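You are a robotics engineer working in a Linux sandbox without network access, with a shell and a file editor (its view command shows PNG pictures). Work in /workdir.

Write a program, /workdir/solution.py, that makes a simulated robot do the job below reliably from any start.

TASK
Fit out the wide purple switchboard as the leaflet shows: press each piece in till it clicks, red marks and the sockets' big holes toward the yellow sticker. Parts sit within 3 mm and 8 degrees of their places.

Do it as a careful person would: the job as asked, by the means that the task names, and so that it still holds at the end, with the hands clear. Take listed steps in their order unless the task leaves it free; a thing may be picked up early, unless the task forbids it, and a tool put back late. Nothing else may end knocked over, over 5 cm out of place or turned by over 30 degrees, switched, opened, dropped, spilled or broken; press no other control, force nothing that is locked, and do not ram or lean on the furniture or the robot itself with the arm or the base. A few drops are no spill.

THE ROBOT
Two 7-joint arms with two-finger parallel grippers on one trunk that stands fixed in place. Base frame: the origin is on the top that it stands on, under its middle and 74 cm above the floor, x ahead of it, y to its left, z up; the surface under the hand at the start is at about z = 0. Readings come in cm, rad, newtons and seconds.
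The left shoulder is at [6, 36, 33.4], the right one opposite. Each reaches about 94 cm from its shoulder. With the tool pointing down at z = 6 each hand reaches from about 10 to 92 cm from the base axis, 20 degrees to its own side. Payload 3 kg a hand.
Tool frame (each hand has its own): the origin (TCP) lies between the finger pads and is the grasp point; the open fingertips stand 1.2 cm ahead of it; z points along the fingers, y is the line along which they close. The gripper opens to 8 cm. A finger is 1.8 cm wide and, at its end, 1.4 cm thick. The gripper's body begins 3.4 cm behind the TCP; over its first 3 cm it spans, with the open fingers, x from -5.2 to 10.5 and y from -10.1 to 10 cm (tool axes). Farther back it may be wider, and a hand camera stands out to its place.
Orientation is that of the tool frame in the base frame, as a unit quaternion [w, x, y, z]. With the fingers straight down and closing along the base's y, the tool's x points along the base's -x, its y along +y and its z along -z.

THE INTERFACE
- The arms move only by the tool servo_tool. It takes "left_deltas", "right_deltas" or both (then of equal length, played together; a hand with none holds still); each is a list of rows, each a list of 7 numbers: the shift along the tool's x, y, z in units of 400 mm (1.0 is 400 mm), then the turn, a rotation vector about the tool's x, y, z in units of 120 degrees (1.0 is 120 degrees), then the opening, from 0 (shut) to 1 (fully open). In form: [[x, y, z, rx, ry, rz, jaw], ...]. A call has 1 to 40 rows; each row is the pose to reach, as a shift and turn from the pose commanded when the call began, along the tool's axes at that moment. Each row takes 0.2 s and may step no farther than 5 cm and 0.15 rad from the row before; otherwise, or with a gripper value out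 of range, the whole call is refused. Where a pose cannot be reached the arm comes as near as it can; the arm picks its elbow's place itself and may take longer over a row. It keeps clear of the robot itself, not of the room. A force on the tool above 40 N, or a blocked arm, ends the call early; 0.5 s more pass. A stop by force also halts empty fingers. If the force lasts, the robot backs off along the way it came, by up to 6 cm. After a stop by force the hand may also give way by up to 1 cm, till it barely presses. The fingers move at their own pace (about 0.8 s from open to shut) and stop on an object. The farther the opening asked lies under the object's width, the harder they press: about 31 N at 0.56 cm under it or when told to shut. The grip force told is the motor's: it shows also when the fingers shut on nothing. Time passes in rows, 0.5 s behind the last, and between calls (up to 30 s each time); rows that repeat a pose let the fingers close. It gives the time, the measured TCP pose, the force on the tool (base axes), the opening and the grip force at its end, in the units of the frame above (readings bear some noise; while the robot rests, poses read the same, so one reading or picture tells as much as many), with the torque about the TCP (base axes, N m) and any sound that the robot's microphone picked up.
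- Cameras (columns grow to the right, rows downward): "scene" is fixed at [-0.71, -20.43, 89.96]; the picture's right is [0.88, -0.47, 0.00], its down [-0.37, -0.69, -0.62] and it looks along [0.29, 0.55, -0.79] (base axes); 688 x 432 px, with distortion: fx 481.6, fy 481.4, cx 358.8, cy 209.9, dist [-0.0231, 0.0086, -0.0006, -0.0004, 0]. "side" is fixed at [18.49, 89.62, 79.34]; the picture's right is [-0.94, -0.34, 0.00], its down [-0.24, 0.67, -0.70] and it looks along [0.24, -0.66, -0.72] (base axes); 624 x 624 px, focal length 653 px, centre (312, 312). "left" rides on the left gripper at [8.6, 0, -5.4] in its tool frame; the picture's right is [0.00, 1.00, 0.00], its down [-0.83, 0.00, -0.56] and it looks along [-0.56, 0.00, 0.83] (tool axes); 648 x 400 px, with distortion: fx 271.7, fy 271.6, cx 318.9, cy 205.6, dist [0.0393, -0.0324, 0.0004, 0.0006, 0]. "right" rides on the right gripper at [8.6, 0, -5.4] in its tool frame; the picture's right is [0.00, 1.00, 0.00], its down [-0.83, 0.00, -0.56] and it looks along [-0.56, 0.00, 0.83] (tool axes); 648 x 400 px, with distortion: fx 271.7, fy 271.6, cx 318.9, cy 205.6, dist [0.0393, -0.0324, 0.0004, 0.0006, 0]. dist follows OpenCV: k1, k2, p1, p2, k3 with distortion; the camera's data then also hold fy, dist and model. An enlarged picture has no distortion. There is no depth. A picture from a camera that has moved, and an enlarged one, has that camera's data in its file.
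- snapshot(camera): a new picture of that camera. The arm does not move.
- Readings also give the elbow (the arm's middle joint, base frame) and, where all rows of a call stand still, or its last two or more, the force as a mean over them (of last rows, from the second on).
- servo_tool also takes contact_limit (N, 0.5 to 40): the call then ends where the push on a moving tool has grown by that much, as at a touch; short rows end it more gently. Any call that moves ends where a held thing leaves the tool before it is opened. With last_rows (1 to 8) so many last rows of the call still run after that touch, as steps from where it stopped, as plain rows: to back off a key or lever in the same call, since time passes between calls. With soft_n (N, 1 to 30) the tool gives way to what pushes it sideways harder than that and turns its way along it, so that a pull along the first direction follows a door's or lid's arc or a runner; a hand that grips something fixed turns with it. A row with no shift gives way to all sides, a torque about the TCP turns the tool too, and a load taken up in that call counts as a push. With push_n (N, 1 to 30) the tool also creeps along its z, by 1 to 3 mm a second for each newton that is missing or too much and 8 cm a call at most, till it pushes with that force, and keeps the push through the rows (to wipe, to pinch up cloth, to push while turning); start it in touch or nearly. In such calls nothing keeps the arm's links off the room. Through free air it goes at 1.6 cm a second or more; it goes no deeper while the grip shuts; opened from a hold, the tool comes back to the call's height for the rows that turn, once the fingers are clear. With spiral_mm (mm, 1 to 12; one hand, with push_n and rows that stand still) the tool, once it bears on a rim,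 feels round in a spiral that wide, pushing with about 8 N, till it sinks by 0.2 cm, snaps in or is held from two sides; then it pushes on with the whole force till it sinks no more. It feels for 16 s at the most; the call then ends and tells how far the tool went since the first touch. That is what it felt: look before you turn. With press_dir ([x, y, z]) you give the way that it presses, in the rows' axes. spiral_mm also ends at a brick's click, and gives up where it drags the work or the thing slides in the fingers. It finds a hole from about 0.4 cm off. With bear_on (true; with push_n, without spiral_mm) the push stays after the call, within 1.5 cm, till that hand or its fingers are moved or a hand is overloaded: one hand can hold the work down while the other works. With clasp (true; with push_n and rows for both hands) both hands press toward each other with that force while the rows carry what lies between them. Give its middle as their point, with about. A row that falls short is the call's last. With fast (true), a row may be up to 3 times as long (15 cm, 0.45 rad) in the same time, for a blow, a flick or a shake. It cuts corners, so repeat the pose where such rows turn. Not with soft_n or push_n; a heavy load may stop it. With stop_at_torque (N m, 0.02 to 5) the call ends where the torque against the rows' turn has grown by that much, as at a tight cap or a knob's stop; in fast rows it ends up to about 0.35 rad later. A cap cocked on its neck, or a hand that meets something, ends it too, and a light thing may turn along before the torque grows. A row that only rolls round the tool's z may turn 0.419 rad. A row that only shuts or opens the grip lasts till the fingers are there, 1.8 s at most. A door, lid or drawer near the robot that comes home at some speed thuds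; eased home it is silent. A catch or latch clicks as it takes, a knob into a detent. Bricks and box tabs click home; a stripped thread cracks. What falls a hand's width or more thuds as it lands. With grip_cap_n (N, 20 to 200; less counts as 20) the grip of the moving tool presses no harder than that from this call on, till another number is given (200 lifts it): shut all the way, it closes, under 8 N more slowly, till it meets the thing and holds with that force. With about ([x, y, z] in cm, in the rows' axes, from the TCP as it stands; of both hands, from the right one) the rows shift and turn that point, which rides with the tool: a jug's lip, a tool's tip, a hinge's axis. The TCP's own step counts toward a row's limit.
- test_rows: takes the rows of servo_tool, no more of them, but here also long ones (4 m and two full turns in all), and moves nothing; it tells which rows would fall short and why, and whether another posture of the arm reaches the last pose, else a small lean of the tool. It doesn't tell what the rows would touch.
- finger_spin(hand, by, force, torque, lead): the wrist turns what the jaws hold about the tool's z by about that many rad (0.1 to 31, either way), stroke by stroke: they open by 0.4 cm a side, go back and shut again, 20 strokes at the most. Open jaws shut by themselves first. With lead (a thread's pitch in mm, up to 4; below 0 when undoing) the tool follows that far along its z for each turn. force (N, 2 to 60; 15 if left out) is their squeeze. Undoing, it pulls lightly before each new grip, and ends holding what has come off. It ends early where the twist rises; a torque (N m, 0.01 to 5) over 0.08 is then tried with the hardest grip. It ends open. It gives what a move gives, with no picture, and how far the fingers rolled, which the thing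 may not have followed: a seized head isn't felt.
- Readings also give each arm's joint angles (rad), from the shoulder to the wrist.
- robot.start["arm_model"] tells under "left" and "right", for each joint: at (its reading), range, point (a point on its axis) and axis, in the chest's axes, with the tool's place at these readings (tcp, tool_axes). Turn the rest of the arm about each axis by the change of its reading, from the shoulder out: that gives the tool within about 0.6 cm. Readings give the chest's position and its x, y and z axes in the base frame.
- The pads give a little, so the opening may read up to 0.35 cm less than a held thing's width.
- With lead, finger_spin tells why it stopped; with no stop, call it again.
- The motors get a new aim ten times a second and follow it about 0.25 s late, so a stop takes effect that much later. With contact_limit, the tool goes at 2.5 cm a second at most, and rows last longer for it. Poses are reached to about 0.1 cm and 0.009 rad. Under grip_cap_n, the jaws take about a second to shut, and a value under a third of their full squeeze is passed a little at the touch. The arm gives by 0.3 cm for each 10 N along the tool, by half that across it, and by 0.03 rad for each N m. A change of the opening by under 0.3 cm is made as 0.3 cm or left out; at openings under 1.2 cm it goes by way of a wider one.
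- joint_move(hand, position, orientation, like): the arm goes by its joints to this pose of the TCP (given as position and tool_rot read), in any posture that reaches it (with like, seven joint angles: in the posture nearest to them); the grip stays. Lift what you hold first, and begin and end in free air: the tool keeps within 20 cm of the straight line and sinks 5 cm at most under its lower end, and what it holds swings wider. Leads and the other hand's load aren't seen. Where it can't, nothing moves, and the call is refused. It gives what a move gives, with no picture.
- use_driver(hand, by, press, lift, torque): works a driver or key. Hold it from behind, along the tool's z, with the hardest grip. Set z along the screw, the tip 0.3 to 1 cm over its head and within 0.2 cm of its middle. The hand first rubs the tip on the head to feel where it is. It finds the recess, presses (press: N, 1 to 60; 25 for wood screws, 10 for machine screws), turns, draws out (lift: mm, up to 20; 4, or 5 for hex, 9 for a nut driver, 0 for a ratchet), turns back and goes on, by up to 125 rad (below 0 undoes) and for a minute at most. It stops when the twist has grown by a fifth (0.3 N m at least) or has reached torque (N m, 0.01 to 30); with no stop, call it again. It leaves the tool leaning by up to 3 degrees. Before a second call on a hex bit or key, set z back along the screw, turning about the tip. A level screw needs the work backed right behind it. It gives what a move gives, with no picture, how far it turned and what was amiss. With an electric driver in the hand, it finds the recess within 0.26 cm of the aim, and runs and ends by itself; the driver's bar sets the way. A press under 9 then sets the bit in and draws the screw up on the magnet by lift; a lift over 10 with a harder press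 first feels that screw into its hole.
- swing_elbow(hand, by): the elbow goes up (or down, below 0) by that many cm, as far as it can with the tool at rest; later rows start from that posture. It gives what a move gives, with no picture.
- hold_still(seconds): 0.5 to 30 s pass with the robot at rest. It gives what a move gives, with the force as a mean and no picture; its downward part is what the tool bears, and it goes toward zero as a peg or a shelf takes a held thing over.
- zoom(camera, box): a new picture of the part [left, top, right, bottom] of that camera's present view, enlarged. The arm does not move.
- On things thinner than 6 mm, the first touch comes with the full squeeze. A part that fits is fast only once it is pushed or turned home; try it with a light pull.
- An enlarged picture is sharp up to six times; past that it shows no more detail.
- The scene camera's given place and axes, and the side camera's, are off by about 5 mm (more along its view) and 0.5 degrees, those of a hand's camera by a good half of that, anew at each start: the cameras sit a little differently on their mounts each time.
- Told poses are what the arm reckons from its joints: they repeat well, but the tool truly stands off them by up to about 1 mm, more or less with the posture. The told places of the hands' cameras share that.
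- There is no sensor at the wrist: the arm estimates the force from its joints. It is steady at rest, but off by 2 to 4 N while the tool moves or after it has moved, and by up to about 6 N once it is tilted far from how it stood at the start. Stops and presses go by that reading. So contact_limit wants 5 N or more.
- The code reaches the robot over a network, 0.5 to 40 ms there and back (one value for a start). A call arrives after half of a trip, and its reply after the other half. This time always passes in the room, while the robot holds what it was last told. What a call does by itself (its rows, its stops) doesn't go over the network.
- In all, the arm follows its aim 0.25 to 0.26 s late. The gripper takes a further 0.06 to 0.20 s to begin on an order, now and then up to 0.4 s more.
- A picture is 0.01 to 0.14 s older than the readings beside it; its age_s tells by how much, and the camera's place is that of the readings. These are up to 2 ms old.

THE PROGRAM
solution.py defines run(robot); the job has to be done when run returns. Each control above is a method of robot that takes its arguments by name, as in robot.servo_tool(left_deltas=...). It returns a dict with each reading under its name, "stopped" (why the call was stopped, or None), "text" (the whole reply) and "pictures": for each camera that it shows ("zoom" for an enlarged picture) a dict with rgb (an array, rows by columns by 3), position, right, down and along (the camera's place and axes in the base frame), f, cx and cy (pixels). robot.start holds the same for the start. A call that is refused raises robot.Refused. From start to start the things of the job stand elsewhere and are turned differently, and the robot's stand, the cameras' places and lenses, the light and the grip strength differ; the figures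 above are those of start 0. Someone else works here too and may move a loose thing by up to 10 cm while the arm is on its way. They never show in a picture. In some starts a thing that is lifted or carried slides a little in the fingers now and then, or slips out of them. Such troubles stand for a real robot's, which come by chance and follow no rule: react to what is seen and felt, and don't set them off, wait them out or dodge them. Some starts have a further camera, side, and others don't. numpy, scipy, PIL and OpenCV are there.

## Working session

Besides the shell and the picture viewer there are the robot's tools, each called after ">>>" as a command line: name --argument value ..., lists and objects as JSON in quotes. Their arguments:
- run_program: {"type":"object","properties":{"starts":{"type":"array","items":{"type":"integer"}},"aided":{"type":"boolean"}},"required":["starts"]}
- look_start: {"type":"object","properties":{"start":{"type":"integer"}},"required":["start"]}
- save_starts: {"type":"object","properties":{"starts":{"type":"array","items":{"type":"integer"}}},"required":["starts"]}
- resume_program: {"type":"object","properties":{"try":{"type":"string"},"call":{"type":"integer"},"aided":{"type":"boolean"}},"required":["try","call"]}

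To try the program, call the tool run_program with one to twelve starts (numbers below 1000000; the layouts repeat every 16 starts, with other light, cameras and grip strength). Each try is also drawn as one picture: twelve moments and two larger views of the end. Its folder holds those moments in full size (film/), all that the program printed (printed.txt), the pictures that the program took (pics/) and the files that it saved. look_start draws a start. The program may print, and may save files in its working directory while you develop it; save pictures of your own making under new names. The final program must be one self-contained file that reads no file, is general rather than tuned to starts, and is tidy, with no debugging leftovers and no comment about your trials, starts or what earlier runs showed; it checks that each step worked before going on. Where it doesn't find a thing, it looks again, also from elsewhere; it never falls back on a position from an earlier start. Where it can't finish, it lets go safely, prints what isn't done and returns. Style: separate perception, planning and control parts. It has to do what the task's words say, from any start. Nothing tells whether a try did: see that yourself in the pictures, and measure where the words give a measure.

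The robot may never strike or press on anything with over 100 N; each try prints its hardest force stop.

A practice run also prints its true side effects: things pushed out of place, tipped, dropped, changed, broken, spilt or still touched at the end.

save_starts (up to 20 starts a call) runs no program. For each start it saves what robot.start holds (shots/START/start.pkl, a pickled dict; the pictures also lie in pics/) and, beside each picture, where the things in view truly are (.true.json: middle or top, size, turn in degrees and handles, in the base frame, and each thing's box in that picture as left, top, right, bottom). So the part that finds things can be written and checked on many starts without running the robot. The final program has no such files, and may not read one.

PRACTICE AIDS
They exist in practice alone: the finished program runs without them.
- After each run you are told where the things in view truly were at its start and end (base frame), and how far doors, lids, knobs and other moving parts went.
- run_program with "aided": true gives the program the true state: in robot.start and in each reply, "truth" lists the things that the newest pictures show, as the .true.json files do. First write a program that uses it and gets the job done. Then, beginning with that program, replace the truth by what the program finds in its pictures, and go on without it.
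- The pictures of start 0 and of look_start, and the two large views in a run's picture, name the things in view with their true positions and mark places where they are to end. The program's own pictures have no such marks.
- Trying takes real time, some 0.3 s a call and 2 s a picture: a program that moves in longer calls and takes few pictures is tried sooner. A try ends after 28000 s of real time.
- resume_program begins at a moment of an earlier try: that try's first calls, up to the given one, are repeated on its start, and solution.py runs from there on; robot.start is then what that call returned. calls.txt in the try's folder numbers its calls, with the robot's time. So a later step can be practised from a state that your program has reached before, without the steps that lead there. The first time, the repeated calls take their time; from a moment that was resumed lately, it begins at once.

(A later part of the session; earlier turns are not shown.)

```bash
cd /workdir; sed -n 200,410p src/e_find.py; cat src/f_reach.py
```

```text
            for point, yaw in plan.rectangles(hue(plan.rgb, PURPLE), BOARD_SIZE[:2], 0.2)[:2] for half_turn in (0, np.pi)]
    return max((fit for fit in fits if fit.support > 0.5), key=lambda fit: fit.seen, default=None)


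def find_leaflets(sights):
    """The poses of the leaflets that stand along the far side of the top."""
    views, screens = [view for views, _ in sights for view in views], [fingers for _, fingers in sights]
    fits, shifts = [], grid(span(12, 0.8), span(8, 0.8), [0])
    for y in range(-64, 100, 16):
        frames = [level((50, y, 0), yaw - np.pi / 2) @ pose(turn=rot(0, LEAFLET_SLOPE)) for yaw in span(9 * DEG, 3 * DEG)]
        fits += [refine(LEAFLET, frame, views, (3, 3, 0.01, 0.003, 0.003, 0.1), (1.5, 1, 0.8), screens, slack=0.4)
                 for frame in sweep(LEAFLET, frames, shifts, views, 0.8, screens, keep=1)]
    leaflets = []
    for fit in sorted(fits, key=lambda fit: -fit.seen * fit.support):
        if fit.support > 0.55 and fit.seen > 25 and all(apart(fit.frame, other)[0] > 40 for other in leaflets):
            face = carry(fit.frame, grid(span(20, 1), np.arange(1, 32), [0]))
            before = carry(fit.frame, grid(span(20, 1), [0], [0])) - 3 * X
            sheet, ground = (colours(points, views, screens) @ PALE for points in (face, before))
            if len(sheet) and len(ground) and np.median(sheet) > 1.16 * np.median(ground):
                leaflets.append(fit.frame)
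    return leaflets


def find_parts(views, screens, height=0.0):
    """The parts that stand on the level of this height. screens are the known things that hide some of it."""
    plan = Overhead(views, height + 1.9, 0.14)
    parts = []

    def showing(point):
        shown = [view for view in views if view.shows(point + span(3, 3)[:, None] * (1, 1, 0), 0).any()]
        return shown if any(visible(point[None], view, screens)[0] for view in shown) else []

    light = np.log(plan.rgb[..., 1] + 20)
    for kinds in ((BLANK,), (SOCKET, REGULATOR)):
        for (point, yaw), kind in itertools.product(plan.rectangles(light, kinds[0].size, 0.3)[:40], kinds):
            if showing(point):
                frame = level(plan.under(point, kind.top, height), yaw)
                parts.append(recognise(kind, frame, showing(point), screens))
    plates = [part for part in parts if part.score > LIKELY]
    for kind, points, swing in ((KNOB, plan.blobs(RED, 0.2, 0.12), 0), (FUSE, plan.blobs(BLUE, 0.6, 0.2), np.pi / 2)):
        points = [point for point in points if showing(point) and not any(plate.covers(point, 0) for plate in plates)]
        parts += [part_near(kind, pose(plan.under(point, kind.top, height)), showing(point), 1.2, swing, screens)
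                  for point in points[:20]]
    return parts


@functools.cache
def attitudes(kind, tilts, step=15 * DEG):
    """Poses about the kind's middle with these tilts, leaving out those that have the same outline."""
    period = 1 if kind is KNOB else 6 if kind.size == SQUARE else 12
    found = []
    for tilt in np.radians(tilts):
        headings = np.linspace(0, 2 * np.pi, max(int(2 * np.pi * np.sin(tilt) / step), 1), endpoint=False)
        spins = range(0, period, 6 if len(tilts) < 5 and len(headings) > 1 else 1)
        found += [pose(turn=rot(2, heading) @ rot(0, tilt) @ rot(2, spin * step)) @ pose(-Z * kind.crown / 2)
                  for heading in headings for spin in spins]
    return found


def nearby(things, point, reach=9):
    kept = [(frame, boxes[Solids([(frame, boxes)]).distances(point[None])[0] < reach]) for frame, boxes in things]
    return [(frame, boxes) for frame, boxes in kept if len(boxes)]


def odd_spots(views, screens, board):
    """Points on the top or the board where something shows that is not known."""
    plan = Overhead(views, 1.2, 0.4)
    smooth = np.clip(plan.rgb, 0, 255).astype(np.uint8)
    contrast = abs(np.log((smooth + 10.0) / (cv2.medianBlur(smooth, 31) + 10.0))).max(-1)
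    odd = cv2.erode(((contrast > 0.15) & (smooth.max(-1) > 0)).astype(np.uint8), np.ones((2, 2)))
    points = plan.points[odd > 0]
    lifted = plan.under(points, 0, board[2, 3] + 1)
    aboard = (abs(carry(inverse(board), lifted)[:, :2]) < np.divide(BOARD_SIZE[:2], 2) + 1).all(1)
    points = np.where(aboard[:, None], lifted, points)
    for frame, boxes in screens:
        points = points[~hidden(points, plan.eye, frame, boxes, 0.4).any(1)]
    crowd = (cdist(points, points) < 2).sum(1)
    spots = np.zeros((0, 3))
    for point in points[np.argsort(-crowd)][np.sort(crowd)[::-1] >= 8]:
        if (np.linalg.norm(spots - point, axis=1) > 3.2).all():
            spots = np.vstack([spots, point])
    return spots


def colour_of_top(views, screens, board):
    around = carry(board, grid(span(20, 2), span(14, 2), [-BOARD_SIZE[2]]))
    return np.median(colours(around, views, screens), axis=0) + 1


def tone(kind, frame, views, screens, top):
    """0 to 1: whether what shows at the frame is pale, dark or blue as the kind is, against the top's colour."""
    x, y = np.divide(kind.size, 2) - (0.75 if kind is KNOB else 0.45)
    height = kind.top - (0.8 if kind in (KNOB, FUSE) else PLATE / 2)
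    rgb = colours(carry(frame, grid((-x, 0, x), (-y, 0, y), [height])), views, screens) / top
    if not len(rgb):
        return 0.0
    light, grey = rgb.mean(1), ramp(np.ptp(rgb, axis=1) / (rgb.mean(1) + 0.1), 0.5, 0.3)
    shares = {KNOB: grey * ramp(light, 1.2, 0.85), FUSE: ramp(hue(100 * rgb, BLUE), 0.15, 0.45)}
    return float(ramp(shares.get(kind, grey * ramp(light, 1.0, 1.3)).mean(), 0.2, 0.75))


def glimpse(kind, point, views, screens, top):
    """The part of this kind that may lie near the point, upright or not, in views from afar."""
    views, screens = [view for view in views if view.shows(point[None], -20)[0]], nearby(screens, point)
    frames = [pose(point) @ attitude for attitude in attitudes(kind, (0, 72, 180))]
    parts = []
    for start in sweep(kind.contour, frames, grid(span(2.1, 0.3), span(2.1, 0.3), [0]), views, 0.3, keep=3):
        fit = refine(kind.contour, start, views, (1, 1, 0.5, 0.2, 0.2, 0.2), (0.4, 0.3, 0.2), screens, slack=0.08)
        looks = 0.3 + 0.7 * tone(kind, fit.frame, views, screens, top)
        parts.append(Part(kind, fit.frame, fit.support * ramp(fit.seen, 10, 26) * looks))
    return max(parts, key=lambda part: part.score)


def has_gone(part, sights):
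    """Whether views that should show the part do not. A sight is the views from one point with their screens."""
    corners, scores = part.kind.bounds(part.frame), []
    for views, screens in sights:
        if np.any([visible(corners, view, screens) for view in views], axis=0).all():
            seen = part_near(part.kind, part.frame, views, 0.6, 0, screens)
            scores.append(max(seen.outline - 0.15, seen.score) * (apart(seen.frame, part.frame)[0] < 1))
    return max(scores, default=1) < 0.35


def is_known(part, world):
    """Whether the part is just a second sighting of a loose or fitted one."""
    others = world.loose + [Part(place.kind, world.board @ pose(place.point)) for place in world.fitted]
    return any(np.linalg.norm((other.middle - part.middle)[:2]) < 1.2 for other in others
               if (other.kind in (KNOB, FUSE)) == (part.kind in (KNOB, FUSE)))


def find_leads(views, screens, world):
    """Glimpses of what may be the missing parts. Those far from where one was last seen count for less."""
    def remoteness(points):
        return cdist(np.reshape(points, (-1, 3))[:, :2], np.reshape(world.last_seen, (-1, 3))[:, :2]).min(1, initial=40)

    spots, top = odd_spots(views, screens, world.board), colour_of_top(views, screens, world.board)
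    kinds = {(kind.size, kind.top): kind for kind in world.missing_kinds()}.values()
    leads = [glimpse(kind, spot, views, screens, top) for spot in spots[np.argsort(remoteness(spots))[:120]] for kind in kinds]
    return [replace(lead, score=lead.score - remoteness(lead.middle)[0] / 80) for lead in leads if not is_known(lead, world)]


def part_astray(kind, point, views, screens):
    """The part of this kind that lies near the point in any attitude, from close views from several sides."""
    shape, screens = kind.contour, nearby(screens, point)
    frames, starts = [pose(point) @ attitude for attitude in attitudes(kind, tuple(range(0, 181, 15)))], []
    for view in (views[0], views[-1]):
        across = sweep(shape, frames, grid(span(2.4, 0.4), span(2.4, 0.4), [0]), [view], 0.5, keep=40)
        starts += sweep(shape, across, span(2.4, 0.3)[:, None] * unit(point - view.eye), views, 0.4, screens, keep=16)

    def fitted(start, doubt=(2, 2, 2, 0.3, 0.3, 0.3)):
        return refine(shape, start, views, doubt, (0.5, 0.4, 0.25, 0.15, 0.1), screens, slack=0.08)

    fits = sorted(map(fitted, starts), key=lambda fit: -fit.seen * fit.support)[:8]
    flip = pose(Z * (kind.top if kind is KNOB else 2 * kind.top - PLATE), rot(1, np.pi))
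    fits += [fitted(fit.frame @ flip) for fit in fits[:4]]
    fits += [fitted(level(carry(fit.frame, Z * kind.top) * (1, 1, 0), yaw_of(fit.frame)), LYING)
             for fit in fits if tilt_of(fit.frame) < 20 * DEG and abs(fit.frame[2, 3]) < 0.7]
    rated = []
    for fit in fits:
        frame, looks = fit.frame, 0.7
        facing = [view for view in views if unit(view.eye - carry(frame, Z * kind.top)) @ frame[:3, 2] > 0.17]
        if facing:
            turns = [frame @ turn for turn in kind.turns()]
            scores = [np.median([likeness(kind, turn, [view], screens) for view in facing]) for turn in turns]
            frame, looks = turns[np.argmax(scores)], max(scores)
        if facing and kind is KNOB:
            frame = refine(kind.shape, frame, facing, [0.001] * 5 + [0.3], (0.3, 0.15, 0.1), screens, frame[:3, :3]).frame
        afloat = ramp(lowest(frame, kind.shape.boxes), -1, -0.5)
        part = Part(kind, frame, fit.support * ramp(fit.seen, 25, 60) * afloat * (0.3 + 0.7 * looks), fit.support)
        rated.append((part.score * fit.seen * (1 if part.stray else 1.2), part))
    return max(rated, key=lambda entry: entry[0])[1]


def likeliest(parts, kinds):
    """For each of the kinds the best of the parts that does not lie where a better one does."""
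    chosen, taken, wanted = [], [], list(kinds)
    for part in sorted(parts, key=lambda part: -part.score):
        if part.score > LIKELY and all(not other.covers(part.frame[:3, 3], 1.0) for other in taken):
            taken.append(part)
            if part.kind in wanted:
                wanted.remove(part.kind)
                chosen.append(part)
    return chosen


def find_clutter(sights, fixed, world):
    """Points where the strongly coloured things of other jobs may stand: no view shows the bare top behind them."""
    points = grid(np.arange(0, 68), np.arange(-45, 80), (2.5, 4, 5.5))
    views, screens = [view for views, _ in sights for view in views], [fingers for _, fingers in sights]
    known = fixed + world.large_things() + world.small_things()
    top = colour_of_top(views, known + screens, world.board)
    coloured, bare = np.zeros((2, len(points)), bool)
    for view in views:
        index = np.flatnonzero(view.shows(points) & ~bare)
        if len(index):
            rgb = view.colour(points[index]) / top
            strong = (np.ptp(rgb, axis=1) > 0.6 * rgb.mean(1) + 0.05) & (rgb[:, 1] < rgb.max(1))
            index, strong = (values[visible(points[index], view, screens)] for values in (index, strong))
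            bare[index[~strong]] = True
            index = index[strong]
            behind = view.eye + (points[index] - view.eye) * view.eye[2] / (view.eye[2] - points[index, 2:])
            explained = [hidden(behind, view.eye, frame, boxes, 1.2).any(1) for frame, boxes in known]
            coloured[index[~np.any(explained, axis=0)]] = True
    return points[coloured & ~bare]


# ======================================================================================================
# Planning: postures and the room that they need
# ======================================================================================================

class Solids:
    """Boxes in the base frame, from pairs of a frame (or many frames) and the boxes that ride on it."""

    def __init__(self, things):
        turns, centres, halves = [], [], []
        for frames, boxes in things:
            frames = np.reshape(frames, (-1, 4, 4))
            turns.append(np.repeat(frames[:, :3, :3], len(boxes), axis=0))
            centres.append((boxes[:, 0] @ frames[:, :3, :3].transpose(0, 2, 1) + frames[:, None, :3, 3]).reshape(-1, 3))
            halves.append(np.tile(boxes[:, 1], (len(frames), 1)))
        self.turns, self.centres, self.halves = map(np.concatenate, (turns, centres, halves))

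    def distances(self, points):
        """From each point to each box; below zero inside it."""
        local = (points @ self.turns.transpose(1, 0, 2).reshape(3, -1)).reshape(*points.shape[:-1], len(self.centres), 3)
        beyond = abs(local - np.einsum("mi,mij->mj", self.centres, self.turns)) - self.halves
        return np.linalg.norm(np.maximum(beyond, 0), axis=-1) + np.minimum(beyond.max(-1), 0)

    def gap(self, other, limit=4.0):
        """The least room between these boxes and the other's, by separating axes; limit at the most."""
        mine, theirs = np.nonzero(other.distances(self.centres) < np.linalg.norm(self.halves, axis=1)[:, None] + limit)
        if not len(mine):
            return limit
        a, b = self.turns[mine].transpose(0, 2, 1), other.turns[theirs].transpose(0, 2, 1)
        axes = unit(np.concatenate([a, b, np.cross(a[:, :, None], b[:, None]).reshape(-1, 9, 3)], axis=1))
        room = abs(axes @ (self.centres[mine] - other.centres[theirs])[..., None])
        for sides, halves in ((a, self.halves[mine]), (b, other.halves[theirs])):
            room -= abs(axes @ sides.transpose(0, 2, 1)) @ halves[..., None]
        room[np.linalg.norm(axes, axis=-1) < 0.5] = -np.inf
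        return min(limit, room.max(1).min())


class Chain:
    """The kinematics of one arm. A posture is a row of seven joint angles."""

    def __init__(self, start, name):
        model = start["arm_model"][name]
        self.shoulder = np.array(start["chest position"]) + np.array(model["point"][1]) @ np.array(start["chest axes"])
        self.low, self.high = np.array(model["range"]).T
        self.high[3] -= 0.08
        self.low[4], self.high[4] = -1.5, 1.5    # short of where the wrist flips over
        self.signs = np.where(np.arange(7) % 2, 1, np.sign(model["axis"][0][2]))
        self.link = ARM_BALLS[:, 0].astype(int)

    def forward(self, postures):
        """The tool's poses and the centres of the arm's balls."""
        angles = np.atleast_2d(postures) * self.signs
        turns = [rot(2, np.zeros(len(angles)))]
        for joint in range(7):
            turns.append(turns[-1] @ rot(1 if joint % 2 else 2, angles[:, joint]))
        elbow = turns[3] @ UPPER_ARM
        wrist = elbow + turns[4] @ FOREARM
        tool = wrist + turns[6] @ WRIST
        origins = [0 * elbow] * 4 + [elbow - turns[4] @ UPPER_ARM, wrist - turns[5] @ (UPPER_ARM + FOREARM),
                                     wrist - turns[6] @ (UPPER_ARM + FOREARM),
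                                     tool - turns[7] @ (UPPER_ARM + FOREARM + WRIST)]
        balls = np.einsum("knij,kj->nki", np.array(turns)[self.link], ARM_BALLS[:, 1:4])
        tools = np.tile(np.eye(4), (len(angles), 1, 1))
        tools[:, :3, :3], tools[:, :3, 3] = turns[7], tool + self.shoulder
        return tools, balls + np.array(origins)[self.link].transpose(1, 0, 2) + self.shoulder

    def postures(self, tool):
        """Postures that reach the pose, over the last joint's range in two branches; NaN where there is none."""
        q7 = np.linspace(self.low[6], self.high[6], 145) * self.signs[6]
        sixth = tool[:3, :3] @ rot(2, -q7)
        wrist = tool[:3, 3] - sixth @ WRIST - self.shoulder
        upper, fore = np.linalg.norm(UPPER_ARM), np.linalg.norm(FOREARM)
        found = []
        with np.errstate(invalid="ignore"):
            bend = np.arccos(((wrist ** 2).sum(1) - upper ** 2 - fore ** 2) / (2 * upper * fore))
            q4 = np.arctan2(*UPPER_ARM[::2]) - np.arctan2(*FOREARM[::2]) + bend
            in_fourth, in_sixth = rot(1, -q4) @ UPPER_ARM + FOREARM, np.einsum("nji,nj->ni", sixth, wrist)
            swing = np.arccos(in_fourth[:, 2] / np.hypot(in_sixth[:, 0], in_sixth[:, 2]))
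            q6 = (1.8 - swing - np.arctan2(in_sixth[:, 0], in_sixth[:, 2])) % (2 * np.pi) - 1.8
            in_fifth = np.einsum("nij,nj->ni", rot(1, q6), in_sixth) * np.sign(in_fourth[:, :1])
            q5 = -np.arctan2(in_fifth[:, 1], in_fifth[:, 0])
            for shoulder_side in (1, -1):
                third = shoulder_side * sixth @ rot(1, -q6) @ rot(2, -q5) @ rot(1, -q4)
                q1, q3 = np.arctan2(third[:, 1, 2], third[:, 0, 2]), np.arctan2(third[:, 2, 1], -third[:, 2, 0])
                q2 = shoulder_side * np.arccos(np.clip(shoulder_side * third[:, 2, 2], -1, 1))
                found.append(np.stack([q1, q2, q3, q4, q5, q6, q7], 1) * self.signs)
        return np.concatenate(found)

    def slack(self, postures):
        """How far the postures keep from the joints' limits. The elbow folds less far while the forearm is twisted."""
        room = np.minimum(postures - self.low, self.high - postures)
        room[..., 3] -= 0.17 * np.sin(postures[..., 4]) ** 4
        return np.nan_to_num(room.min(-1), nan=-1)

    def folded_up(self, twist):
        """A posture high above the work, pointing ahead; twist turns the shoulder's housings."""
        return np.array([twist, -0.2, -twist, 1.1, 0, 2.2, 0]) * self.signs
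```

```bash
cd /workdir; cat src/g_plan.py
```

```text
OTHER = {"left": "right", "right": "left"}
UNSEEN = Shape().solid((120, 0, 14), (200, 400, 28)).solid((117, 0, 50), (100, 400, 200)).boxes
WALL = Shape().solid((50, 0, 50), (100, 400, 200)).boxes
HAND = Solids([(np.eye(4), HAND_BOXES)])


class Room:
    """Tells how freely one arm moves while the other stands still."""

    def __init__(self, chains, name, idle_posture, world, without=()):
        self.name, self.chain = name, chains[name]
        other_tool, (self.other_balls,) = chains[OTHER[name]].forward(idle_posture)
        large = [(np.eye(4), FIXTURES), (other_tool, HAND_BOXES)] + world.large_things()
        if world.leaflets:
            large.append((pose(X * max(carry(leaflet, Y * LEAFLET_SIZE[1])[0] for leaflet in world.leaflets)), WALL))
        else:
            large.append((np.eye(4), UNSEEN))
        self.large = Solids([(frame, boxes[:len(FIXTURES)]) for frame, boxes in large])
        self.all = Solids(large + world.small_things(without))

    def hand_gap(self, tools, bulk):
        return Solids([(np.asarray(tools) @ offset, boxes) for offset, boxes in bulk]).gap(self.all)

    def arm_gap(self, postures):
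        """For each posture the least room of the links, and that between the hand and the robot."""
        tools, balls = self.chain.forward(postures)
        link, radius = self.chain.link, ARM_BALLS[:, 4]
        gaps = [(self.large.distances(balls[:, link > 2]).min(-1) - radius[link > 2]).min(-1)]
        other = np.broadcast_to(self.other_balls, balls.shape)
        for mine, those, theirs in ((link > 2, other, link >= 0), (link > 4, balls, link < 3)):
            between = np.linalg.norm(balls[:, mine, None] - those[:, None, theirs], axis=-1)
            gaps.append((between - radius[mine, None] - radius[theirs]).min((1, 2)))
            local = (those[:, theirs] - tools[:, None, :3, 3]) @ tools[:, :3, :3]
            gaps.append((HAND.distances(local).min(-1) - radius[theirs]).min(-1))
        return np.min(gaps, axis=0)

    def best_posture(self, tools, near):
        """A posture for the first pose from which the arm can go on through the others, and its cost."""
        track = []
        for tool in tools:
            postures = self.chain.postures(tool)
            postures = postures[self.chain.slack(postures) > 0.04]
            if not len(postures):
                return None, np.inf
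            track.append(postures[cdist(track[-1], postures).argmin(1)] if track else postures[::len(postures) // 30 + 1])
        track = np.array(track)
        stride = abs(np.diff(track, axis=0, prepend=track[:1])).max((0, 2))
        gap = self.arm_gap(track.reshape(-1, 7)).reshape(len(tools), -1).min(0)
        cost = (4 * np.maximum(0.3 - self.chain.slack(track).min(0), 0) + 0.6 * np.maximum(4 - gap, 0) + stride
                + 0.2 * abs(track[0] - near).max(1) + 0.15 * (track[-1][:, [2, 4]] ** 2).sum(1))
        cost[(gap < 1.2) | (stride > 1)] = np.inf
        return track[0, cost.argmin()], cost.min()

    def free_between(self, start, goal, bulk, hand_margin, arm_margin):
        steps = np.linspace(start, goal, int(abs(goal - start).max() / 0.06) + 2)
        tools = self.chain.forward(steps)[0]
        points = tools[:, :3, 3]
        way = unit(points[-1] - points[0])
        along = np.clip((points - points[0]) @ way, 0, np.linalg.norm(points[-1] - points[0]))
        return (np.linalg.norm(points - points[0] - along[:, None] * way, axis=1).max() < 18
                and points[:, 2].min() > points[[0, -1], 2].min() - 4
                and self.hand_gap(tools, bulk) >= hand_margin and self.arm_gap(steps).min() >= arm_margin)

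    def paths(self, start, goal, bulk):
        """Lists of postures that lead to the goal along straight joint moves, the short ones first."""
        hand_margin = min(2.5, self.hand_gap(self.chain.forward([start, goal])[0], bulk) - 0.3)
        arm_margin = min(2.5, self.arm_gap([start, goal]).min() - 0.3)

        def free(a, b):
            return self.free_between(a, b, bulk, hand_margin, arm_margin)

        if free(start, goal):
            yield [goal]
        random = np.random.default_rng(0)
        vias = start + random.uniform(0, 1, (500, 1)) * (goal - start)
        vias += random.normal(size=vias.shape) * random.uniform(0.05, 0.7, (500, 1))
        vias = vias[self.chain.slack(vias) > 0.06]
        vias = vias[self.arm_gap(vias) > arm_margin + 1]
        from_start, to_goal = [], []
        for via in sorted(vias, key=lambda via: np.linalg.norm(via - start) + np.linalg.norm(via - goal)):
            first, last = free(start, via), free(via, goal)
            if first and last:
                yield [via, goal]
            elif first or last:
                (from_start if first else to_goal).append(via)
        pairs = sorted(itertools.product(from_start, to_goal), key=lambda pair: np.linalg.norm(pair[0] - pair[1]))
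        yield from ([*pair, goal] for pair in pairs[:200] if free(*pair))


# ======================================================================================================
# Planning: grasps and transfers
# ======================================================================================================

HOLD_DEPTH = 0.48      # how far ahead of the TCP the held point lies
LEAST_ENTRY = 0.4      # how far a part has to be in its place before the fingers let go
HOVER = 3.0            # the length of the straight way in to a stop
TRAVEL_HEIGHT = 14.0
WORK_MIDDLE = np.array([32.0, 5, 0])


@dataclass(eq=False)
class Grasp:
    """A way to hold a part, in the part's frame. Leaning, skewed, off-centre and shallow ones are for cramped spots."""
    kind: Kind
    yaw: float
    pitch: float = 0.0      # round the line along which the fingers close; a half turn comes from behind
    roll: float = 0.0
    skew: float = 0.0
    offset: float = 0.0     # as a share of the way from the middle toward the end
    shallow: float = 0.0    # how much nearer to the fingertips it is held
    by_foot: bool = False
    cost: float = 0.0

    @property
    def across(self):
        """The axis of the part along which the fingers close."""
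        return int(abs(np.cos(self.yaw)) > 0.5)

    @property
    def size(self):
        return self.kind.foot[0] if self.by_foot else self.kind.size

    @property
    def width(self):
        return self.size[self.across]

    @property
    def span(self):
        """The room that the part takes between the fingers as they come in."""
        return (self.width + 1.8 * np.sin(abs(self.skew))) / np.cos(self.skew)

    @property
    def fits(self):
        """Whether the part can be set into its place with it."""
        plain = -20 * DEG < self.pitch < 35 * DEG and not (self.roll or self.skew or self.offset or self.by_foot)
        return plain and (self.across == 1 or self.kind.size != NARROW)

    def seen_from(self, turn):
        point = rot(2, self.yaw) @ X * self.offset * (self.size[1 - self.across] / 2 - 0.7)
        point[2] = self.kind.foot[1] if self.by_foot else self.kind.grip
        return inverse(pose(point, turn) @ pose(-Z * (HOLD_DEPTH + self.shallow)))

    def hold(self):
        """The part's pose in the tool's frame as the fingers come in."""
        return self.seen_from(downward(self.yaw + self.skew, self.pitch) @ rot(0, self.roll))

    def held(self):
        """And once they have squared it."""
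        return self.seen_from(downward(self.yaw, self.pitch))


def grasps_of(kind, frame=None):
    """The grasps of an upright part, or of a stray one at the frame, the plain ones first.
    Those of a stray one are the plainer the nearer to upright they can set it down."""
    stray, round_one = frame is not None, kind is KNOB
    skews = (0,) if stray or round_one else (0, -15, 15, -30, 30)
    rolls = (0, -8, 8, -16, 16) if stray else (0, -8, 8)
    grasps = []
    for yaw, pitch in itertools.product(range(0, 360, 15 if round_one else 90), range(-180, 180, 15)):
        turn = (frame[:3, :3] if stray else np.eye(3)) @ downward(yaw * DEG, pitch * DEG)
        lean = np.arccos(min(-turn[2, 2], 1)) / DEG
        if lean > 50:
            continue
        depths = (0, 0.25, 0.5, 0.72) if stray else (min(abs(pitch) / 60, 0.4),)
        for roll, skew, offset, shallow, by_foot in itertools.product(
                rolls, skews, (0,) if round_one else (0, -1, 1), depths, {False, abs(pitch) >= 90}):
            cost = (lean / 20 + abs(roll) / 2.7 + abs(skew) / 4 + 2 * abs(offset) + 12 * shallow ** 2 * stray
                    + max(pitch - 50, -30 - pitch, 0) / 5)
            grasps.append(Grasp(kind, *np.radians([yaw, pitch, roll, skew]), offset, shallow, by_foot, cost))
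    return sorted((grasp for grasp in grasps if grasp.span < FULL_OPENING - 1.2), key=lambda grasp: grasp.cost)


GRASPS = {kind: grasps_of(kind) for kind in KINDS}
FITTING_GRASPS = {kind: [replace(grasp, cost=grasp.cost + 8 * abs(grasp.pitch)) for grasp in grasps if grasp.fits]
                  for kind, grasps in GRASPS.items()}


def bulk_of(opening, kind=None, hold=None):
    """The hand and what it holds, as pairs of a pose in the tool's frame and the boxes that ride on it."""
    hand = [(np.eye(4), np.concatenate([HAND_BOXES, finger_boxes(opening)]))]
    return hand + [(hold, kind.shape.boxes)] if kind else hand


def release_pose(grasp, opening):
    """The pose nearest to upright in which the held part can be let go on or just over the top, about the origin."""
    for tilt in np.arange(0, 150, 10) * DEG:
        frame = pose(turn=rot(2, grasp.yaw) @ rot(1, -np.sign(grasp.pitch) * tilt) @ rot(2, -grasp.yaw))
        frame = raised(frame, -lowest(frame, grasp.kind.shape.boxes))
        drop = max(0.3 - lowest(frame @ inverse(grasp.held), bulk_of(opening)[0][1]), 0)
        if drop <= 0.2 + 0.8 * tilt:
            break
    return raised(frame, drop)


@dataclass
class Stop:
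    """A pose to work at. The arm travels to the posture above it, and the hand comes in by way of hover."""
    tool: np.ndarray
    hover: np.ndarray
    above: np.ndarray
    posture: np.ndarray
    opening: float
    cost: float


@dataclass
class Transfer:
    """One part brought by one hand to a target: its place, or a spot from which it is easier to take.
    There is no pick if the part stands in its place already."""
    name: str
    part: Part
    grasp: Grasp
    idle: np.ndarray
    pick: Stop
    target: np.ndarray = None
    drop: Stop = None
    place: Place = None

    @property
    def cost(self):
        return self.grasp.cost + sum(stop.cost for stop in (self.pick, self.drop) if stop)


class Planner:
    """Chooses hand, grasp and postures. It avoids what has failed before."""

    def __init__(self, start, world):
        self.chains = {name: Chain(start, name) for name in OTHER}
        self.world = world
        self.failures = []    # pairs of a hand and a pose at which it had a setback
        self.pressed = []     # places in which a stray part was pressed as it stood

    def idle_posture(self, name, point=None):
        """Where the arm waits while the other works at the point: its shoulder's housings turned aside."""
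        chain = self.chains[name]
        if point is None or np.linalg.norm((point - chain.shoulder)[:2]) > 30:
            point = WORK_MIDDLE
        return chain.folded_up(np.clip(np.arctan2(*(point - chain.shoulder)[1::-1]), -2, 2))

    def fixed_things(self):
        return [(np.eye(4), FIXTURES[1:4])] + [(pose(chain.shoulder), FOOT) for chain in self.chains.values()]

    def room(self, name, idle, without=()):
        return Room(self.chains, name, idle, self.world, without)

    def viewpoint(self, point, postures):
        """The hand that best looks straight down from the point, its posture, and that of the other arm."""
        found = []
        for name, yaw in itertools.product(OTHER, np.arange(4) * np.pi / 2):
            idle = self.idle_posture(OTHER[name], point)
            room, turn = self.room(name, idle), downward(yaw, CAMERA_SLANT)
            tool = pose(point - turn @ CAMERA[:3, 3], turn)
            posture, cost = room.best_posture([tool], postures[name])
            if cost < np.inf and room.hand_gap(tool, bulk_of(FULL_OPENING)) > 2.5:
                found.append((cost + 2 * abs(np.sin(yaw)), name, posture, idle))
        return min(found, key=lambda entry: entry[0])[1:] if found else None

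    def ways_in(self, room, tool):
        """Pairs of a hover pose and a pose above it, with what they cost."""
        point = tool[:3, 3]
        outward, inward = unit(np.array([point - room.chain.shoulder, WORK_MIDDLE - point]) * (1, 1, 0))
        axis = -tool[:3, 2]
        backs = [(Z, Z, 0)] if axis[2] > 0.999 else [(axis, Z, 0), (Z, Z, 0.5)] + [(axis, axis, 0)] * bool(axis[2] > 0.6)
        for aside, (back, up, cost) in itertools.product((0 * Z, 6 * outward, 6 * inward, 12 * inward), backs):
            hover = pose(HOVER * back) @ tool
            rise = up * max(TRAVEL_HEIGHT - hover[2, 3], 1) / up[2]
            yield hover, pose(rise + aside) @ hover, cost + np.linalg.norm(aside) / 15

    def stop(self, room, kind, hold, frame, openings, near, margin=0.2):
        """How the hand gets to hold the part at this frame, or None."""
        tool, best = frame @ inverse(hold), None
        gaps = [room.hand_gap(tool, bulk_of(opening)) for opening in openings]
        risks = [5 * max(0.4 - gap, 0) + 0.8 * index if gap >= margin else np.inf for index, gap in enumerate(gaps)]
        if min(risks) == np.inf or room.best_posture([tool], near)[1] == np.inf:
            return None
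        opening = openings[np.argmin(risks)]
        empty, loaded = bulk_of(opening), bulk_of(opening, kind, hold)
        for hover, above, cost in self.ways_in(room, tool):
            if best and best.cost < cost + 1.5:
                continue
            way = [between(hover, above, share) for share in (0, 0.2, 0.4, 0.6, 0.8, 1)]
            if min(room.hand_gap(between(tool, hover, 0.5), empty), room.hand_gap(way, loaded)) >= margin:
                posture, effort = room.best_posture([above, hover, tool], near)
                cost += effort + 0.5 * max(3 - room.hand_gap(above, loaded), 0)
                if cost < (best.cost if best else np.inf):
                    best = Stop(tool, hover, above, posture, opening, cost)
        if best:
            clutter = Solids([(tool, empty[0][1])]).distances(self.world.clutter).min(initial=9)
            best.cost += min(risks) + 6 * np.clip(1.2 - clutter, 0, 1.2) + 6 * sum(
                name == room.name and np.all(np.less(apart(where, tool), (3, 0.2))) for name, where in self.failures)
        return best

    def pick(self, room, idle, part, grasp, near):
        stop = self.stop(room, part.kind, grasp.hold, part.frame, (grasp.span + 1.2, grasp.span + 0.7), near)
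        return stop and Transfer(room.name, part, grasp, idle, stop)

    def picks(self, part, postures, grasps, without=(), place=None):
        """The ways to take the part with these grasps, and on to the place, leaving out those far worse than the best."""
        idles = {name: self.idle_posture(OTHER[name], part.frame[:3, 3]) for name in OTHER}
        rooms = [self.room(name, idle, (part, *without)) for name, idle in idles.items()]
        found = []
        for grasp, room in itertools.product(grasps, rooms):
            if grasp.cost > 0.1 and grasp.cost + 0.5 > min((pick.cost for pick in found), default=np.inf):
                break
            pick = self.pick(room, idles[room.name], part, grasp, postures[room.name])
            if pick:
                found += self.set_in(pick, place) if place else [pick]
        return sorted(found, key=lambda pick: pick.cost)

    def set_in(self, pick, place):
        """The ways to go on from the pick and set the part into the place."""
        kind, room = place.kind, self.room(pick.name, pick.idle, (pick.part,))
        for target in place.targets():
            entered = self.world.board @ raised(target, kind.sink - LEAST_ENTRY + 0.1)
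            stop = self.stop(room, kind, pick.grasp.hold, entered, [pick.grasp.width + 0.6], pick.pick.posture, 0)
            if stop:
                yield replace(pick, target=target, drop=stop, place=place)

    def entry_depth(self, transfer, hold):
        """How far the fingers can take the part into its place."""
        sink, room = transfer.part.kind.sink, self.room(transfer.name, transfer.idle, (transfer.part,))
        for depth in np.arange(sink - 0.3, LEAST_ENTRY, -0.04):
            tool = self.world.board @ raised(transfer.target, sink - depth) @ inverse(hold)
            if room.hand_gap(tool, bulk_of(transfer.drop.opening)) > 0.08:
                return depth
        return LEAST_ENTRY

    def put_down(self, pick, frame):
        """The way to go on from the pick and set the part down on the top, if the hand can."""
        room = self.room(pick.name, pick.idle, (pick.part,))
        opening = pick.part.kind.size[pick.grasp.across] + 1
        stop = self.stop(room, pick.part.kind, pick.grasp.held, frame, [opening], pick.pick.posture)
        return stop and replace(pick, target=frame, drop=stop)

    def direct(self, part, place, postures):
        return self.picks(part, postures, FITTING_GRASPS[part.kind], place=place)

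    def free_spots(self, part):
        """Bare spots on the top between the arms, the roomy and handy ones first."""
        spots = grid(np.arange(18, 46, 3), span(33, 3), [1.0])
        spots = spots[abs(spots[:, 1] - self.world.board[1, 3]) < 32]
        room = Solids(self.world.large_things() + self.world.small_things((part,))).distances(spots).min(-1)
        room = np.minimum(room, cdist(spots[:, :2], self.world.clutter[:, :2]).min(1, initial=99))
        order = np.argsort(0.5 * np.maximum(8 - room, 0) + np.linalg.norm(spots - WORK_MIDDLE, axis=1) / 15)
        chosen = []
        for spot in spots[order][room[order] > 4.2] * (1, 1, 0):
            if all(np.linalg.norm(spot - other) > 5 for other in chosen):
                chosen.append(spot)
        return chosen

    def by_way_of_the_top(self, part, place, postures):
        """The best way to move the part to a spot from which it can go to its place, and the cost of both legs."""
        picks = self.picks(part, postures, GRASPS[part.kind])[:6]
        best, least, lying = None, np.inf, part.frame
        for count, spot in enumerate(self.free_spots(part)[:10] if picks else []):
            if count >= 2 and best:
                break
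            for yaw in yaw_of(self.world.board) + np.arange(8 if part.kind.marked else 4) * np.pi / 4:
                part.frame = level(spot, yaw)
                onward = min((way.cost for way in self.direct(part, place, postures)), default=np.inf)
                for pick, half_turns in itertools.product(picks, range(1 if part.kind.marked else 2)):
                    way = pick.cost + onward + 0.5 < least and self.put_down(pick, level(spot, yaw + np.pi * half_turns))
                    if way and way.cost + onward < least:
                        best, least = way, way.cost + onward
        part.frame = lying
        return best, least

    def clearing(self, part, postures):
        """A transfer that takes away a neighbour which keeps the fingers from the part."""
        near = [other for other in self.world.loose
                if other is not part and not other.stray and apart(other.frame, part.frame)[0] < 14]
        if self.picks(part, postures, grasps_of(part.kind, part.frame) if part.stray else GRASPS[part.kind], near):
            for other in sorted(near, key=lambda other: apart(other.frame, part.frame)[0]):
                own_place = next(place for place in PLACES[::-1] if place.kind is other.kind)
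                way, _ = self.by_way_of_the_top(other, own_place, postures)
                if way:
                    return way
        return None

    def transfer(self, place, postures, working):
        """The next transfer toward filling the place; working is the hand that moved last."""
        parts = [part for part in self.world.loose if part.kind is place.kind and not part.stray]
        ways = [(way, way.cost + (way.name != working)) for part in parts for way in self.direct(part, place, postures)]
        for part in sorted(parts, key=lambda part: np.linalg.norm(part.frame[:3, 3] - WORK_MIDDLE)):
            if min((cost for _, cost in ways), default=np.inf) > 7 and not any(way and not way.place for way, _ in ways):
                way, cost = self.by_way_of_the_top(part, place, postures)
                ways.append((way, cost + 2))
        way = min(ways, key=lambda entry: entry[1], default=(None,))[0]
        return way or next(filter(None, (self.clearing(part, postures) for part in parts)), None)

    def renewed(self, transfer, near):
        """The same transfer for the world as it is now known, or None if it cannot be done any more."""
        room = self.room(transfer.name, transfer.idle, (transfer.part,))
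        pick = self.pick(room, transfer.idle, transfer.part, transfer.grasp, near)
        return pick and self.onward(replace(transfer, pick=pick.pick))

    def onward(self, transfer):
        """The transfer with its second half planned anew, or None."""
        if transfer.place:
            return min(self.set_in(transfer, transfer.place), key=lambda way: way.cost, default=None)
        return self.put_down(transfer, transfer.target)

    def aside(self, transfer):
        """The best way to put the held part down anywhere, as near to upright as can be, or None."""
        transfer, release = replace(transfer, place=None), release_pose(transfer.grasp, FULL_OPENING)
        ways = []
        for count, spot in enumerate(self.free_spots(transfer.part)[:10]):
            if count < 2 or not ways:
                ways += filter(None, (self.put_down(transfer, level(spot, yaw) @ release) for yaw in np.arange(8) * np.pi / 4))
        return min(ways, key=lambda way: way.cost, default=None)

    def pressing(self, part, postures):
        """If the stray part stands in an open place of its kind, the right way round: how to press it home there."""
        places = [place for place in self.world.open_places() if place.kind is part.kind and self.pressed.count(place) < 2]
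        for place, target in ((place, target) for place in places for target in place.targets()):
            if stands_in(part.kind, self.world.board @ target, part.frame):
                ways = []
                for name, grasp in itertools.product(OTHER, FITTING_GRASPS[part.kind]):
                    idle = self.idle_posture(OTHER[name], part.frame[:3, 3])
                    stop = self.stop(self.room(name, idle, (part,)), part.kind, grasp.hold,
                                     self.world.board @ raised(target, part.kind.sink), [grasp.width + 0.6], postures[name], 0)
                    ways += [Transfer(name, part, grasp, idle, None, target, stop, place)] if stop else []
                return min(ways, key=lambda way: way.cost, default=None)
        return None

    def rescue(self, part, postures):
        """A transfer that presses a stray part home, or brings it onto the top, upright or nearer to it; or None."""
        return (self.pressing(part, postures)
                or next(filter(None, map(self.aside, self.picks(part, postures, grasps_of(part.kind, part.frame)))), None)
                or self.clearing(part, postures))

    def next_transfer(self, places, postures, working):
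        """What to do next toward filling the places, stray parts first; or None."""
        rescues = (self.rescue(part, postures) for part in self.world.loose if part.stray)
        transfers = (self.transfer(place, postures, working) for place in places)
        return next(filter(None, itertools.chain(rescues, transfers)), None)
```

```bash
cd /workdir; cat src/h_hand.py; cat dev/x_debug.py
```

```text
# ======================================================================================================
# Control: one arm with its gripper and camera
# ======================================================================================================

SHIFT_UNIT, TURN_UNIT, MOST_ROWS = 40.0, 120 * DEG, 40
GENTLE = 12    # N; the push at which a move near the work stops


class Setback(Exception):
    """A step did not go as planned."""


class Lost(Setback):
    """The room is not as the program knows it."""


class Slipped(Lost):
    """A part has left the fingers."""


class Hand:
    def __init__(self, robot, name):
        self.robot, self.name = robot, name
        self.camera = View(robot.start["pictures"][name])
        self.mount, self.calibrated = np.eye(4), False
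        self.way_out = []
        self.read(robot.start)
        self.jaw = min(self.opening, FULL_OPENING)

    def read(self, reply):
        w, x, y, z = reply[self.name + "_tool_rot"]
        self.tool = pose(reply[self.name + "_position"], Rotation.from_quat([x, y, z, w]).as_matrix())
        self.posture = np.array(reply[self.name + "_joint angles"])
        self.opening = reply[self.name + "_opening"]
        self.force = np.array(reply[self.name + "_wrist_force"])
        self.heard = str(reply.get("heard") or "")

    def play(self, poses, **options):
        """Takes the tool through the poses, one a row. Tells whether it got to the end without a stop."""
        for first in range(0, len(poses), MOST_ROWS):
            steps = inverse(self.tool) @ np.array(poses[first:first + MOST_ROWS])
            rows = np.c_[steps[:, :3, 3] / SHIFT_UNIT, rotvec(steps[:, :3, :3]) / TURN_UNIT,
                         np.full(len(steps), self.jaw / FULL_OPENING)]
            try:
                reply = self.robot.servo_tool(**{self.name + "_deltas": rows.tolist()}, **options)
            except self.robot.Refused as refusal:
                raise Setback(f"a move of the {self.name} hand was refused: {refusal}") from refusal
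            if self.stopped(reply):
                return False
            if not self.is_at(poses[first + len(steps) - 1], 3, 6 * DEG):
                raise Setback(f"the {self.name} hand fell short")
        return True

    def stopped(self, reply):
        """Takes in the reply to a move and tells whether the move was cut short."""
        self.read(reply)
        if "left the tool" in (reply["stopped"] or "") and self.jaw == 0:
            self.jaw = max(self.opening, 0.5)
            self.read(self.robot.hold_still(seconds=2))
            raise Slipped(f"a part slipped out of the {self.name} hand")
        return bool(reply["stopped"])

    def way(self, *targets, step=3.0):
        """Rows along straight lines from the tool through the targets."""
        poses = [self.tool]
        for target in targets:
            distance, angle = apart(poses[-1], target)
            shares = np.linspace(0, 1, int(max(distance / step, angle / 0.12)) + 2)[1:]
            poses += [between(poses[-1], target, share) for share in shares]
        return poses[1:]

    def move(self, *targets):
        """Goes through the targets, which should be clear of everything."""
        for way in (targets, targets[-1:]):
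            if not self.play(self.way(*way) + [targets[-1]]):
                raise Setback(f"the {self.name} hand met something on its way")
            if self.is_at(targets[-1]):
                return
        raise Setback(f"the {self.name} hand fell short")

    def is_at(self, target, distance=0.5, angle=3 * DEG):
        return bool(np.all(np.less(apart(self.tool, target), (distance, angle))))

    def withdraw(self):
        """Goes back out the way that it came in."""
        way = [target for target in self.way_out if target[2, 3] > self.tool[2, 3] + 0.3]
        if way:
            self.move(*way)
        self.way_out = []

    def holds(self):
        return self.jaw == 0 and self.opening > 0.6

    def feel_toward(self, *targets, limit, step):
        """Creeps through the targets till something pushes back. Tells whether it did."""
        return not self.play(self.way(*targets, step=step), contact_limit=limit)

    def set_opening(self, opening):
        self.jaw = min(opening, FULL_OPENING)
        self.play([self.tool])

    def lower_and_let_go(self):
        """Sets what it holds on whatever lies straight below."""
        self.way_out = [raised(self.tool, max(TRAVEL_HEIGHT - self.tool[2, 3], 0))]
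        self.feel_toward(raised(self.tool, 1.5 - self.tool[2, 3]), limit=7, step=0.3)
        self.set_opening(self.opening + 1)

    def jump(self, posture, tool):
        x, y, z, w = Rotation.from_matrix(tool[:3, :3]).as_quat().tolist()
        reply = self.robot.joint_move(hand=self.name, position=tool[:3, 3].tolist(), orientation=[w, x, y, z],
                                      like=posture.tolist())
        if self.stopped(reply):
            raise Setback(f"the {self.name} arm was stopped: {reply['stopped']}")

    def pixels(self, points):
        """Where the points lie in the whole picture of the hand's camera."""
        return self.camera.project(carry(self.camera.frame @ inverse(self.tool @ CAMERA @ self.mount), points))

    def zoom(self, box):
        picture = self.robot.zoom(camera=self.name, box=[int(round(edge)) for edge in box])["pictures"]["zoom"]
        view = View(picture, self.mount)
        self.tool = view.told @ inverse(CAMERA)
        return view

    def look(self, points):
        """A picture enlarged round the points."""
        size = self.camera.size
        pixels = np.clip(self.pixels(points), 0, size)
        half = size / 2 * np.clip((np.ptp(pixels, axis=0) + 12) / size, 1 / 6, 1).max()
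        middle = np.clip((pixels.min(0) + pixels.max(0)) / 2, half, size - half)
        return self.zoom(np.r_[middle - half, middle + half])

    def look_all_over(self):
        half = self.camera.size / 2
        return [self.zoom(np.r_[corner * (half - 8), half + corner * (half - 8) + 8]) for corner in grid((0, 1), (0, 1))]

    def fingers(self):
        return self.tool, finger_boxes(self.opening)

    def calibrate(self):
        """Finds how the camera sits on its mount from where it sees the open fingers."""
        mount = camera_mount(self.look(carry(self.tool, grid((-1, 1), (-6, 6), (-0.7, 1.2)))), self.opening)
        self.calibrated = mount is not None
        if self.calibrated:
            self.mount = mount


# ---------------- development logging ----------------
import time as _time, pickle as _pickle, traceback as _tb
np.set_printoptions(precision=2, suppress=True, linewidth=200)
_LOG = open('debug.txt', 'w'); _T0 = _time.time(); _N = [0, 0.0]; _VIEWS = {}
def _log(*a):
    print(f'[{_N[0]:4d} t{_N[1]:6.1f} r{_time.time()-_T0:5.0f}]', *a, file=_LOG, flush=True)
def _d(F): return f'{F[:3,3]} y{yaw_of(F)/DEG:.1f} t{tilt_of(F)/DEG:.1f}'
_Q = {}; _JUMPS = []
def _jump(kw, rep):
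    _JUMPS.append(dict(kw, call=_N[0], before=dict(_Q), after=rep and rep[kw['hand'] + '_joint angles'])); _pickle.dump(_JUMPS, open('jumps.pkl', 'wb'))
class _Robot:
    def __init__(s, r): s.r = r; s.start = r.start; s.Refused = r.Refused
    def __getattr__(s, k):
        f = getattr(s.r, k)
        def g(**kw):
            _N[0] += 1
            try: rep = f(**kw)
            except s.r.Refused as e:
                _log('   REFUSED', k, e, np.array(kw.get('position', [])), np.array(kw.get('like', [])))
                if k == 'joint_move': _jump(kw, None)
                raise
            if k == 'joint_move': _jump(kw, rep)
            if k != 'zoom': _Q.update({n: rep[n + '_joint angles'] for n in OTHER})
            if k != 'zoom':
                _N[1] = rep.get('time', _N[1])
                n = kw.get('hand') or ('left' if 'left_deltas' in kw else 'right')
                rows = kw.get(n + '_deltas', [])
                _log('     ', k[:5], n[0], len(rows), {a: b for a, b in kw.items() if a in ('contact_limit', 'push_n', 'spiral_mm')} or '', np.array(rep[n + '_position']), 'F', np.array(rep[n + '_wrist_force']), 'o', rep[n + '_opening'], rep['stopped'] or '', rep.get('heard') or '', 'q', np.array(rep[n + '_joint angles']))
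            return rep
        return g
def _wrap(owner, name, show):
    f = getattr(owner, name) if not isinstance(owner, dict) else owner[name]
    def g(*a, **k):
        t = _time.process_time()
        r = f(*a, **k)
        m = show(r, *a, **k)
        if m: _log(name, m, f'({_time.process_time()-t:.1f}s)')
        return r
    if isinstance(owner, dict): owner[name] = g
    else: setattr(owner, name, g)
def _keep(v, h, *a, **k):
    name = f'z{_N[0]:04d}'
    cv2.imwrite(name + '.jpg', v.rgb[..., ::-1].astype(np.uint8), [cv2.IMWRITE_JPEG_QUALITY, 97])
    _VIEWS[name] = dict(told=v.told, focal=v.focal, middle=v.middle, mount=h.mount, tool=h.tool, opening=h.opening, hand=h.name)
    _pickle.dump(_VIEWS, open('views.pkl', 'wb'))
def _fit(r, *a, **k): return r and f'{_d(r.frame)} sup {r.support:.2f} n {r.seen:.0f}'
_G = globals()
_wrap(Hand, 'zoom', _keep)
_wrap(Hand, 'calibrate', lambda r, h: f'{h.name} {h.calibrated} {h.mount[:3,3]}')
_wrap(_G, 'part_in_hand', _fit); _wrap(_G, 'part_in_place', _fit); _wrap(_G, 'board_near', _fit); _wrap(_G, 'board_tracked', _fit)
_wrap(Job, 'survey', lambda r, j: _d(j.world.board) + ''.join(f'\n      {p.kind.name} {_d(p.frame)} {p.score:.2f}' for p in j.world.loose) + f'\n      leaflets {[l[:2,3] for l in j.world.leaflets]}')
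_wrap(Job, 'review', lambda r, j, h, p: f'{p.kind.name} {_d(p.frame)}')
_wrap(Job, 'sight_held', lambda r, j, h, kind, hold, a: f'hold {r[0][:3,3]} moved {(r[0]-hold)[:3,3]} turn {rotvec(r[0][:3,:3]@hold[:3,:3].T)/DEG}')
_wrap(Job, 'height_in_place', lambda r, j, h, t: f'{t.part.kind.name} {r:.3f}')
_wrap(Planner, 'next_transfer', lambda r, p, places, *a: '=========== ' + (f'{r.part.kind.name} {(r.place or places[0]).point} {r.name} from {_d(r.part.frame)} cost {r.cost:.1f} grasp {r.grasp.cost:.1f} w {r.grasp.width:.1f} p{r.grasp.pitch/DEG:.0f} r{r.grasp.roll/DEG:.0f} sh{r.grasp.shallow} ' + (('direct' if r.pick else 'PRESS') if r.place else 'STAGE ' + _d(r.target)) if r else 'NONE'))
_wrap(_G, 'part_astray', lambda r, kind, point, views, s: f'{kind.name} near {point} views {len(views)}: {_d(r.frame)} score {r.score:.2f} sup {r.outline:.2f}')
_wrap(_G, 'find_leads', lambda r, *a: ' '.join(f'{l.score:.2f}{l.middle.round(0)}' for l in sorted(r, key=lambda l: -l.score)[:4]))
_wrap(_G, 'has_gone', lambda r, p, s: r and f'{p.kind.name} {_d(p.frame)}')
_wrap(Job, 'search', lambda r, j: f'missing {[k.name for k in j.world.missing_kinds()]}')
_si = Setback.__init__
def _init(s, *a): _log('!!!!!! SETBACK', *a); _si(s, *a)
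Setback.__init__ = _init
_run = run
def run(robot):
    try: _run(_Robot(robot))
    except Exception:
        _log(_tb.format_exc()); print('CRASH', _tb.format_exc()[-120:])
    _log('END')

ATTEMPTS = 7
_print = print
def print(*a, **k):
    if not str(a[0]).startswith('Setback'): _print(*a, **k)
```

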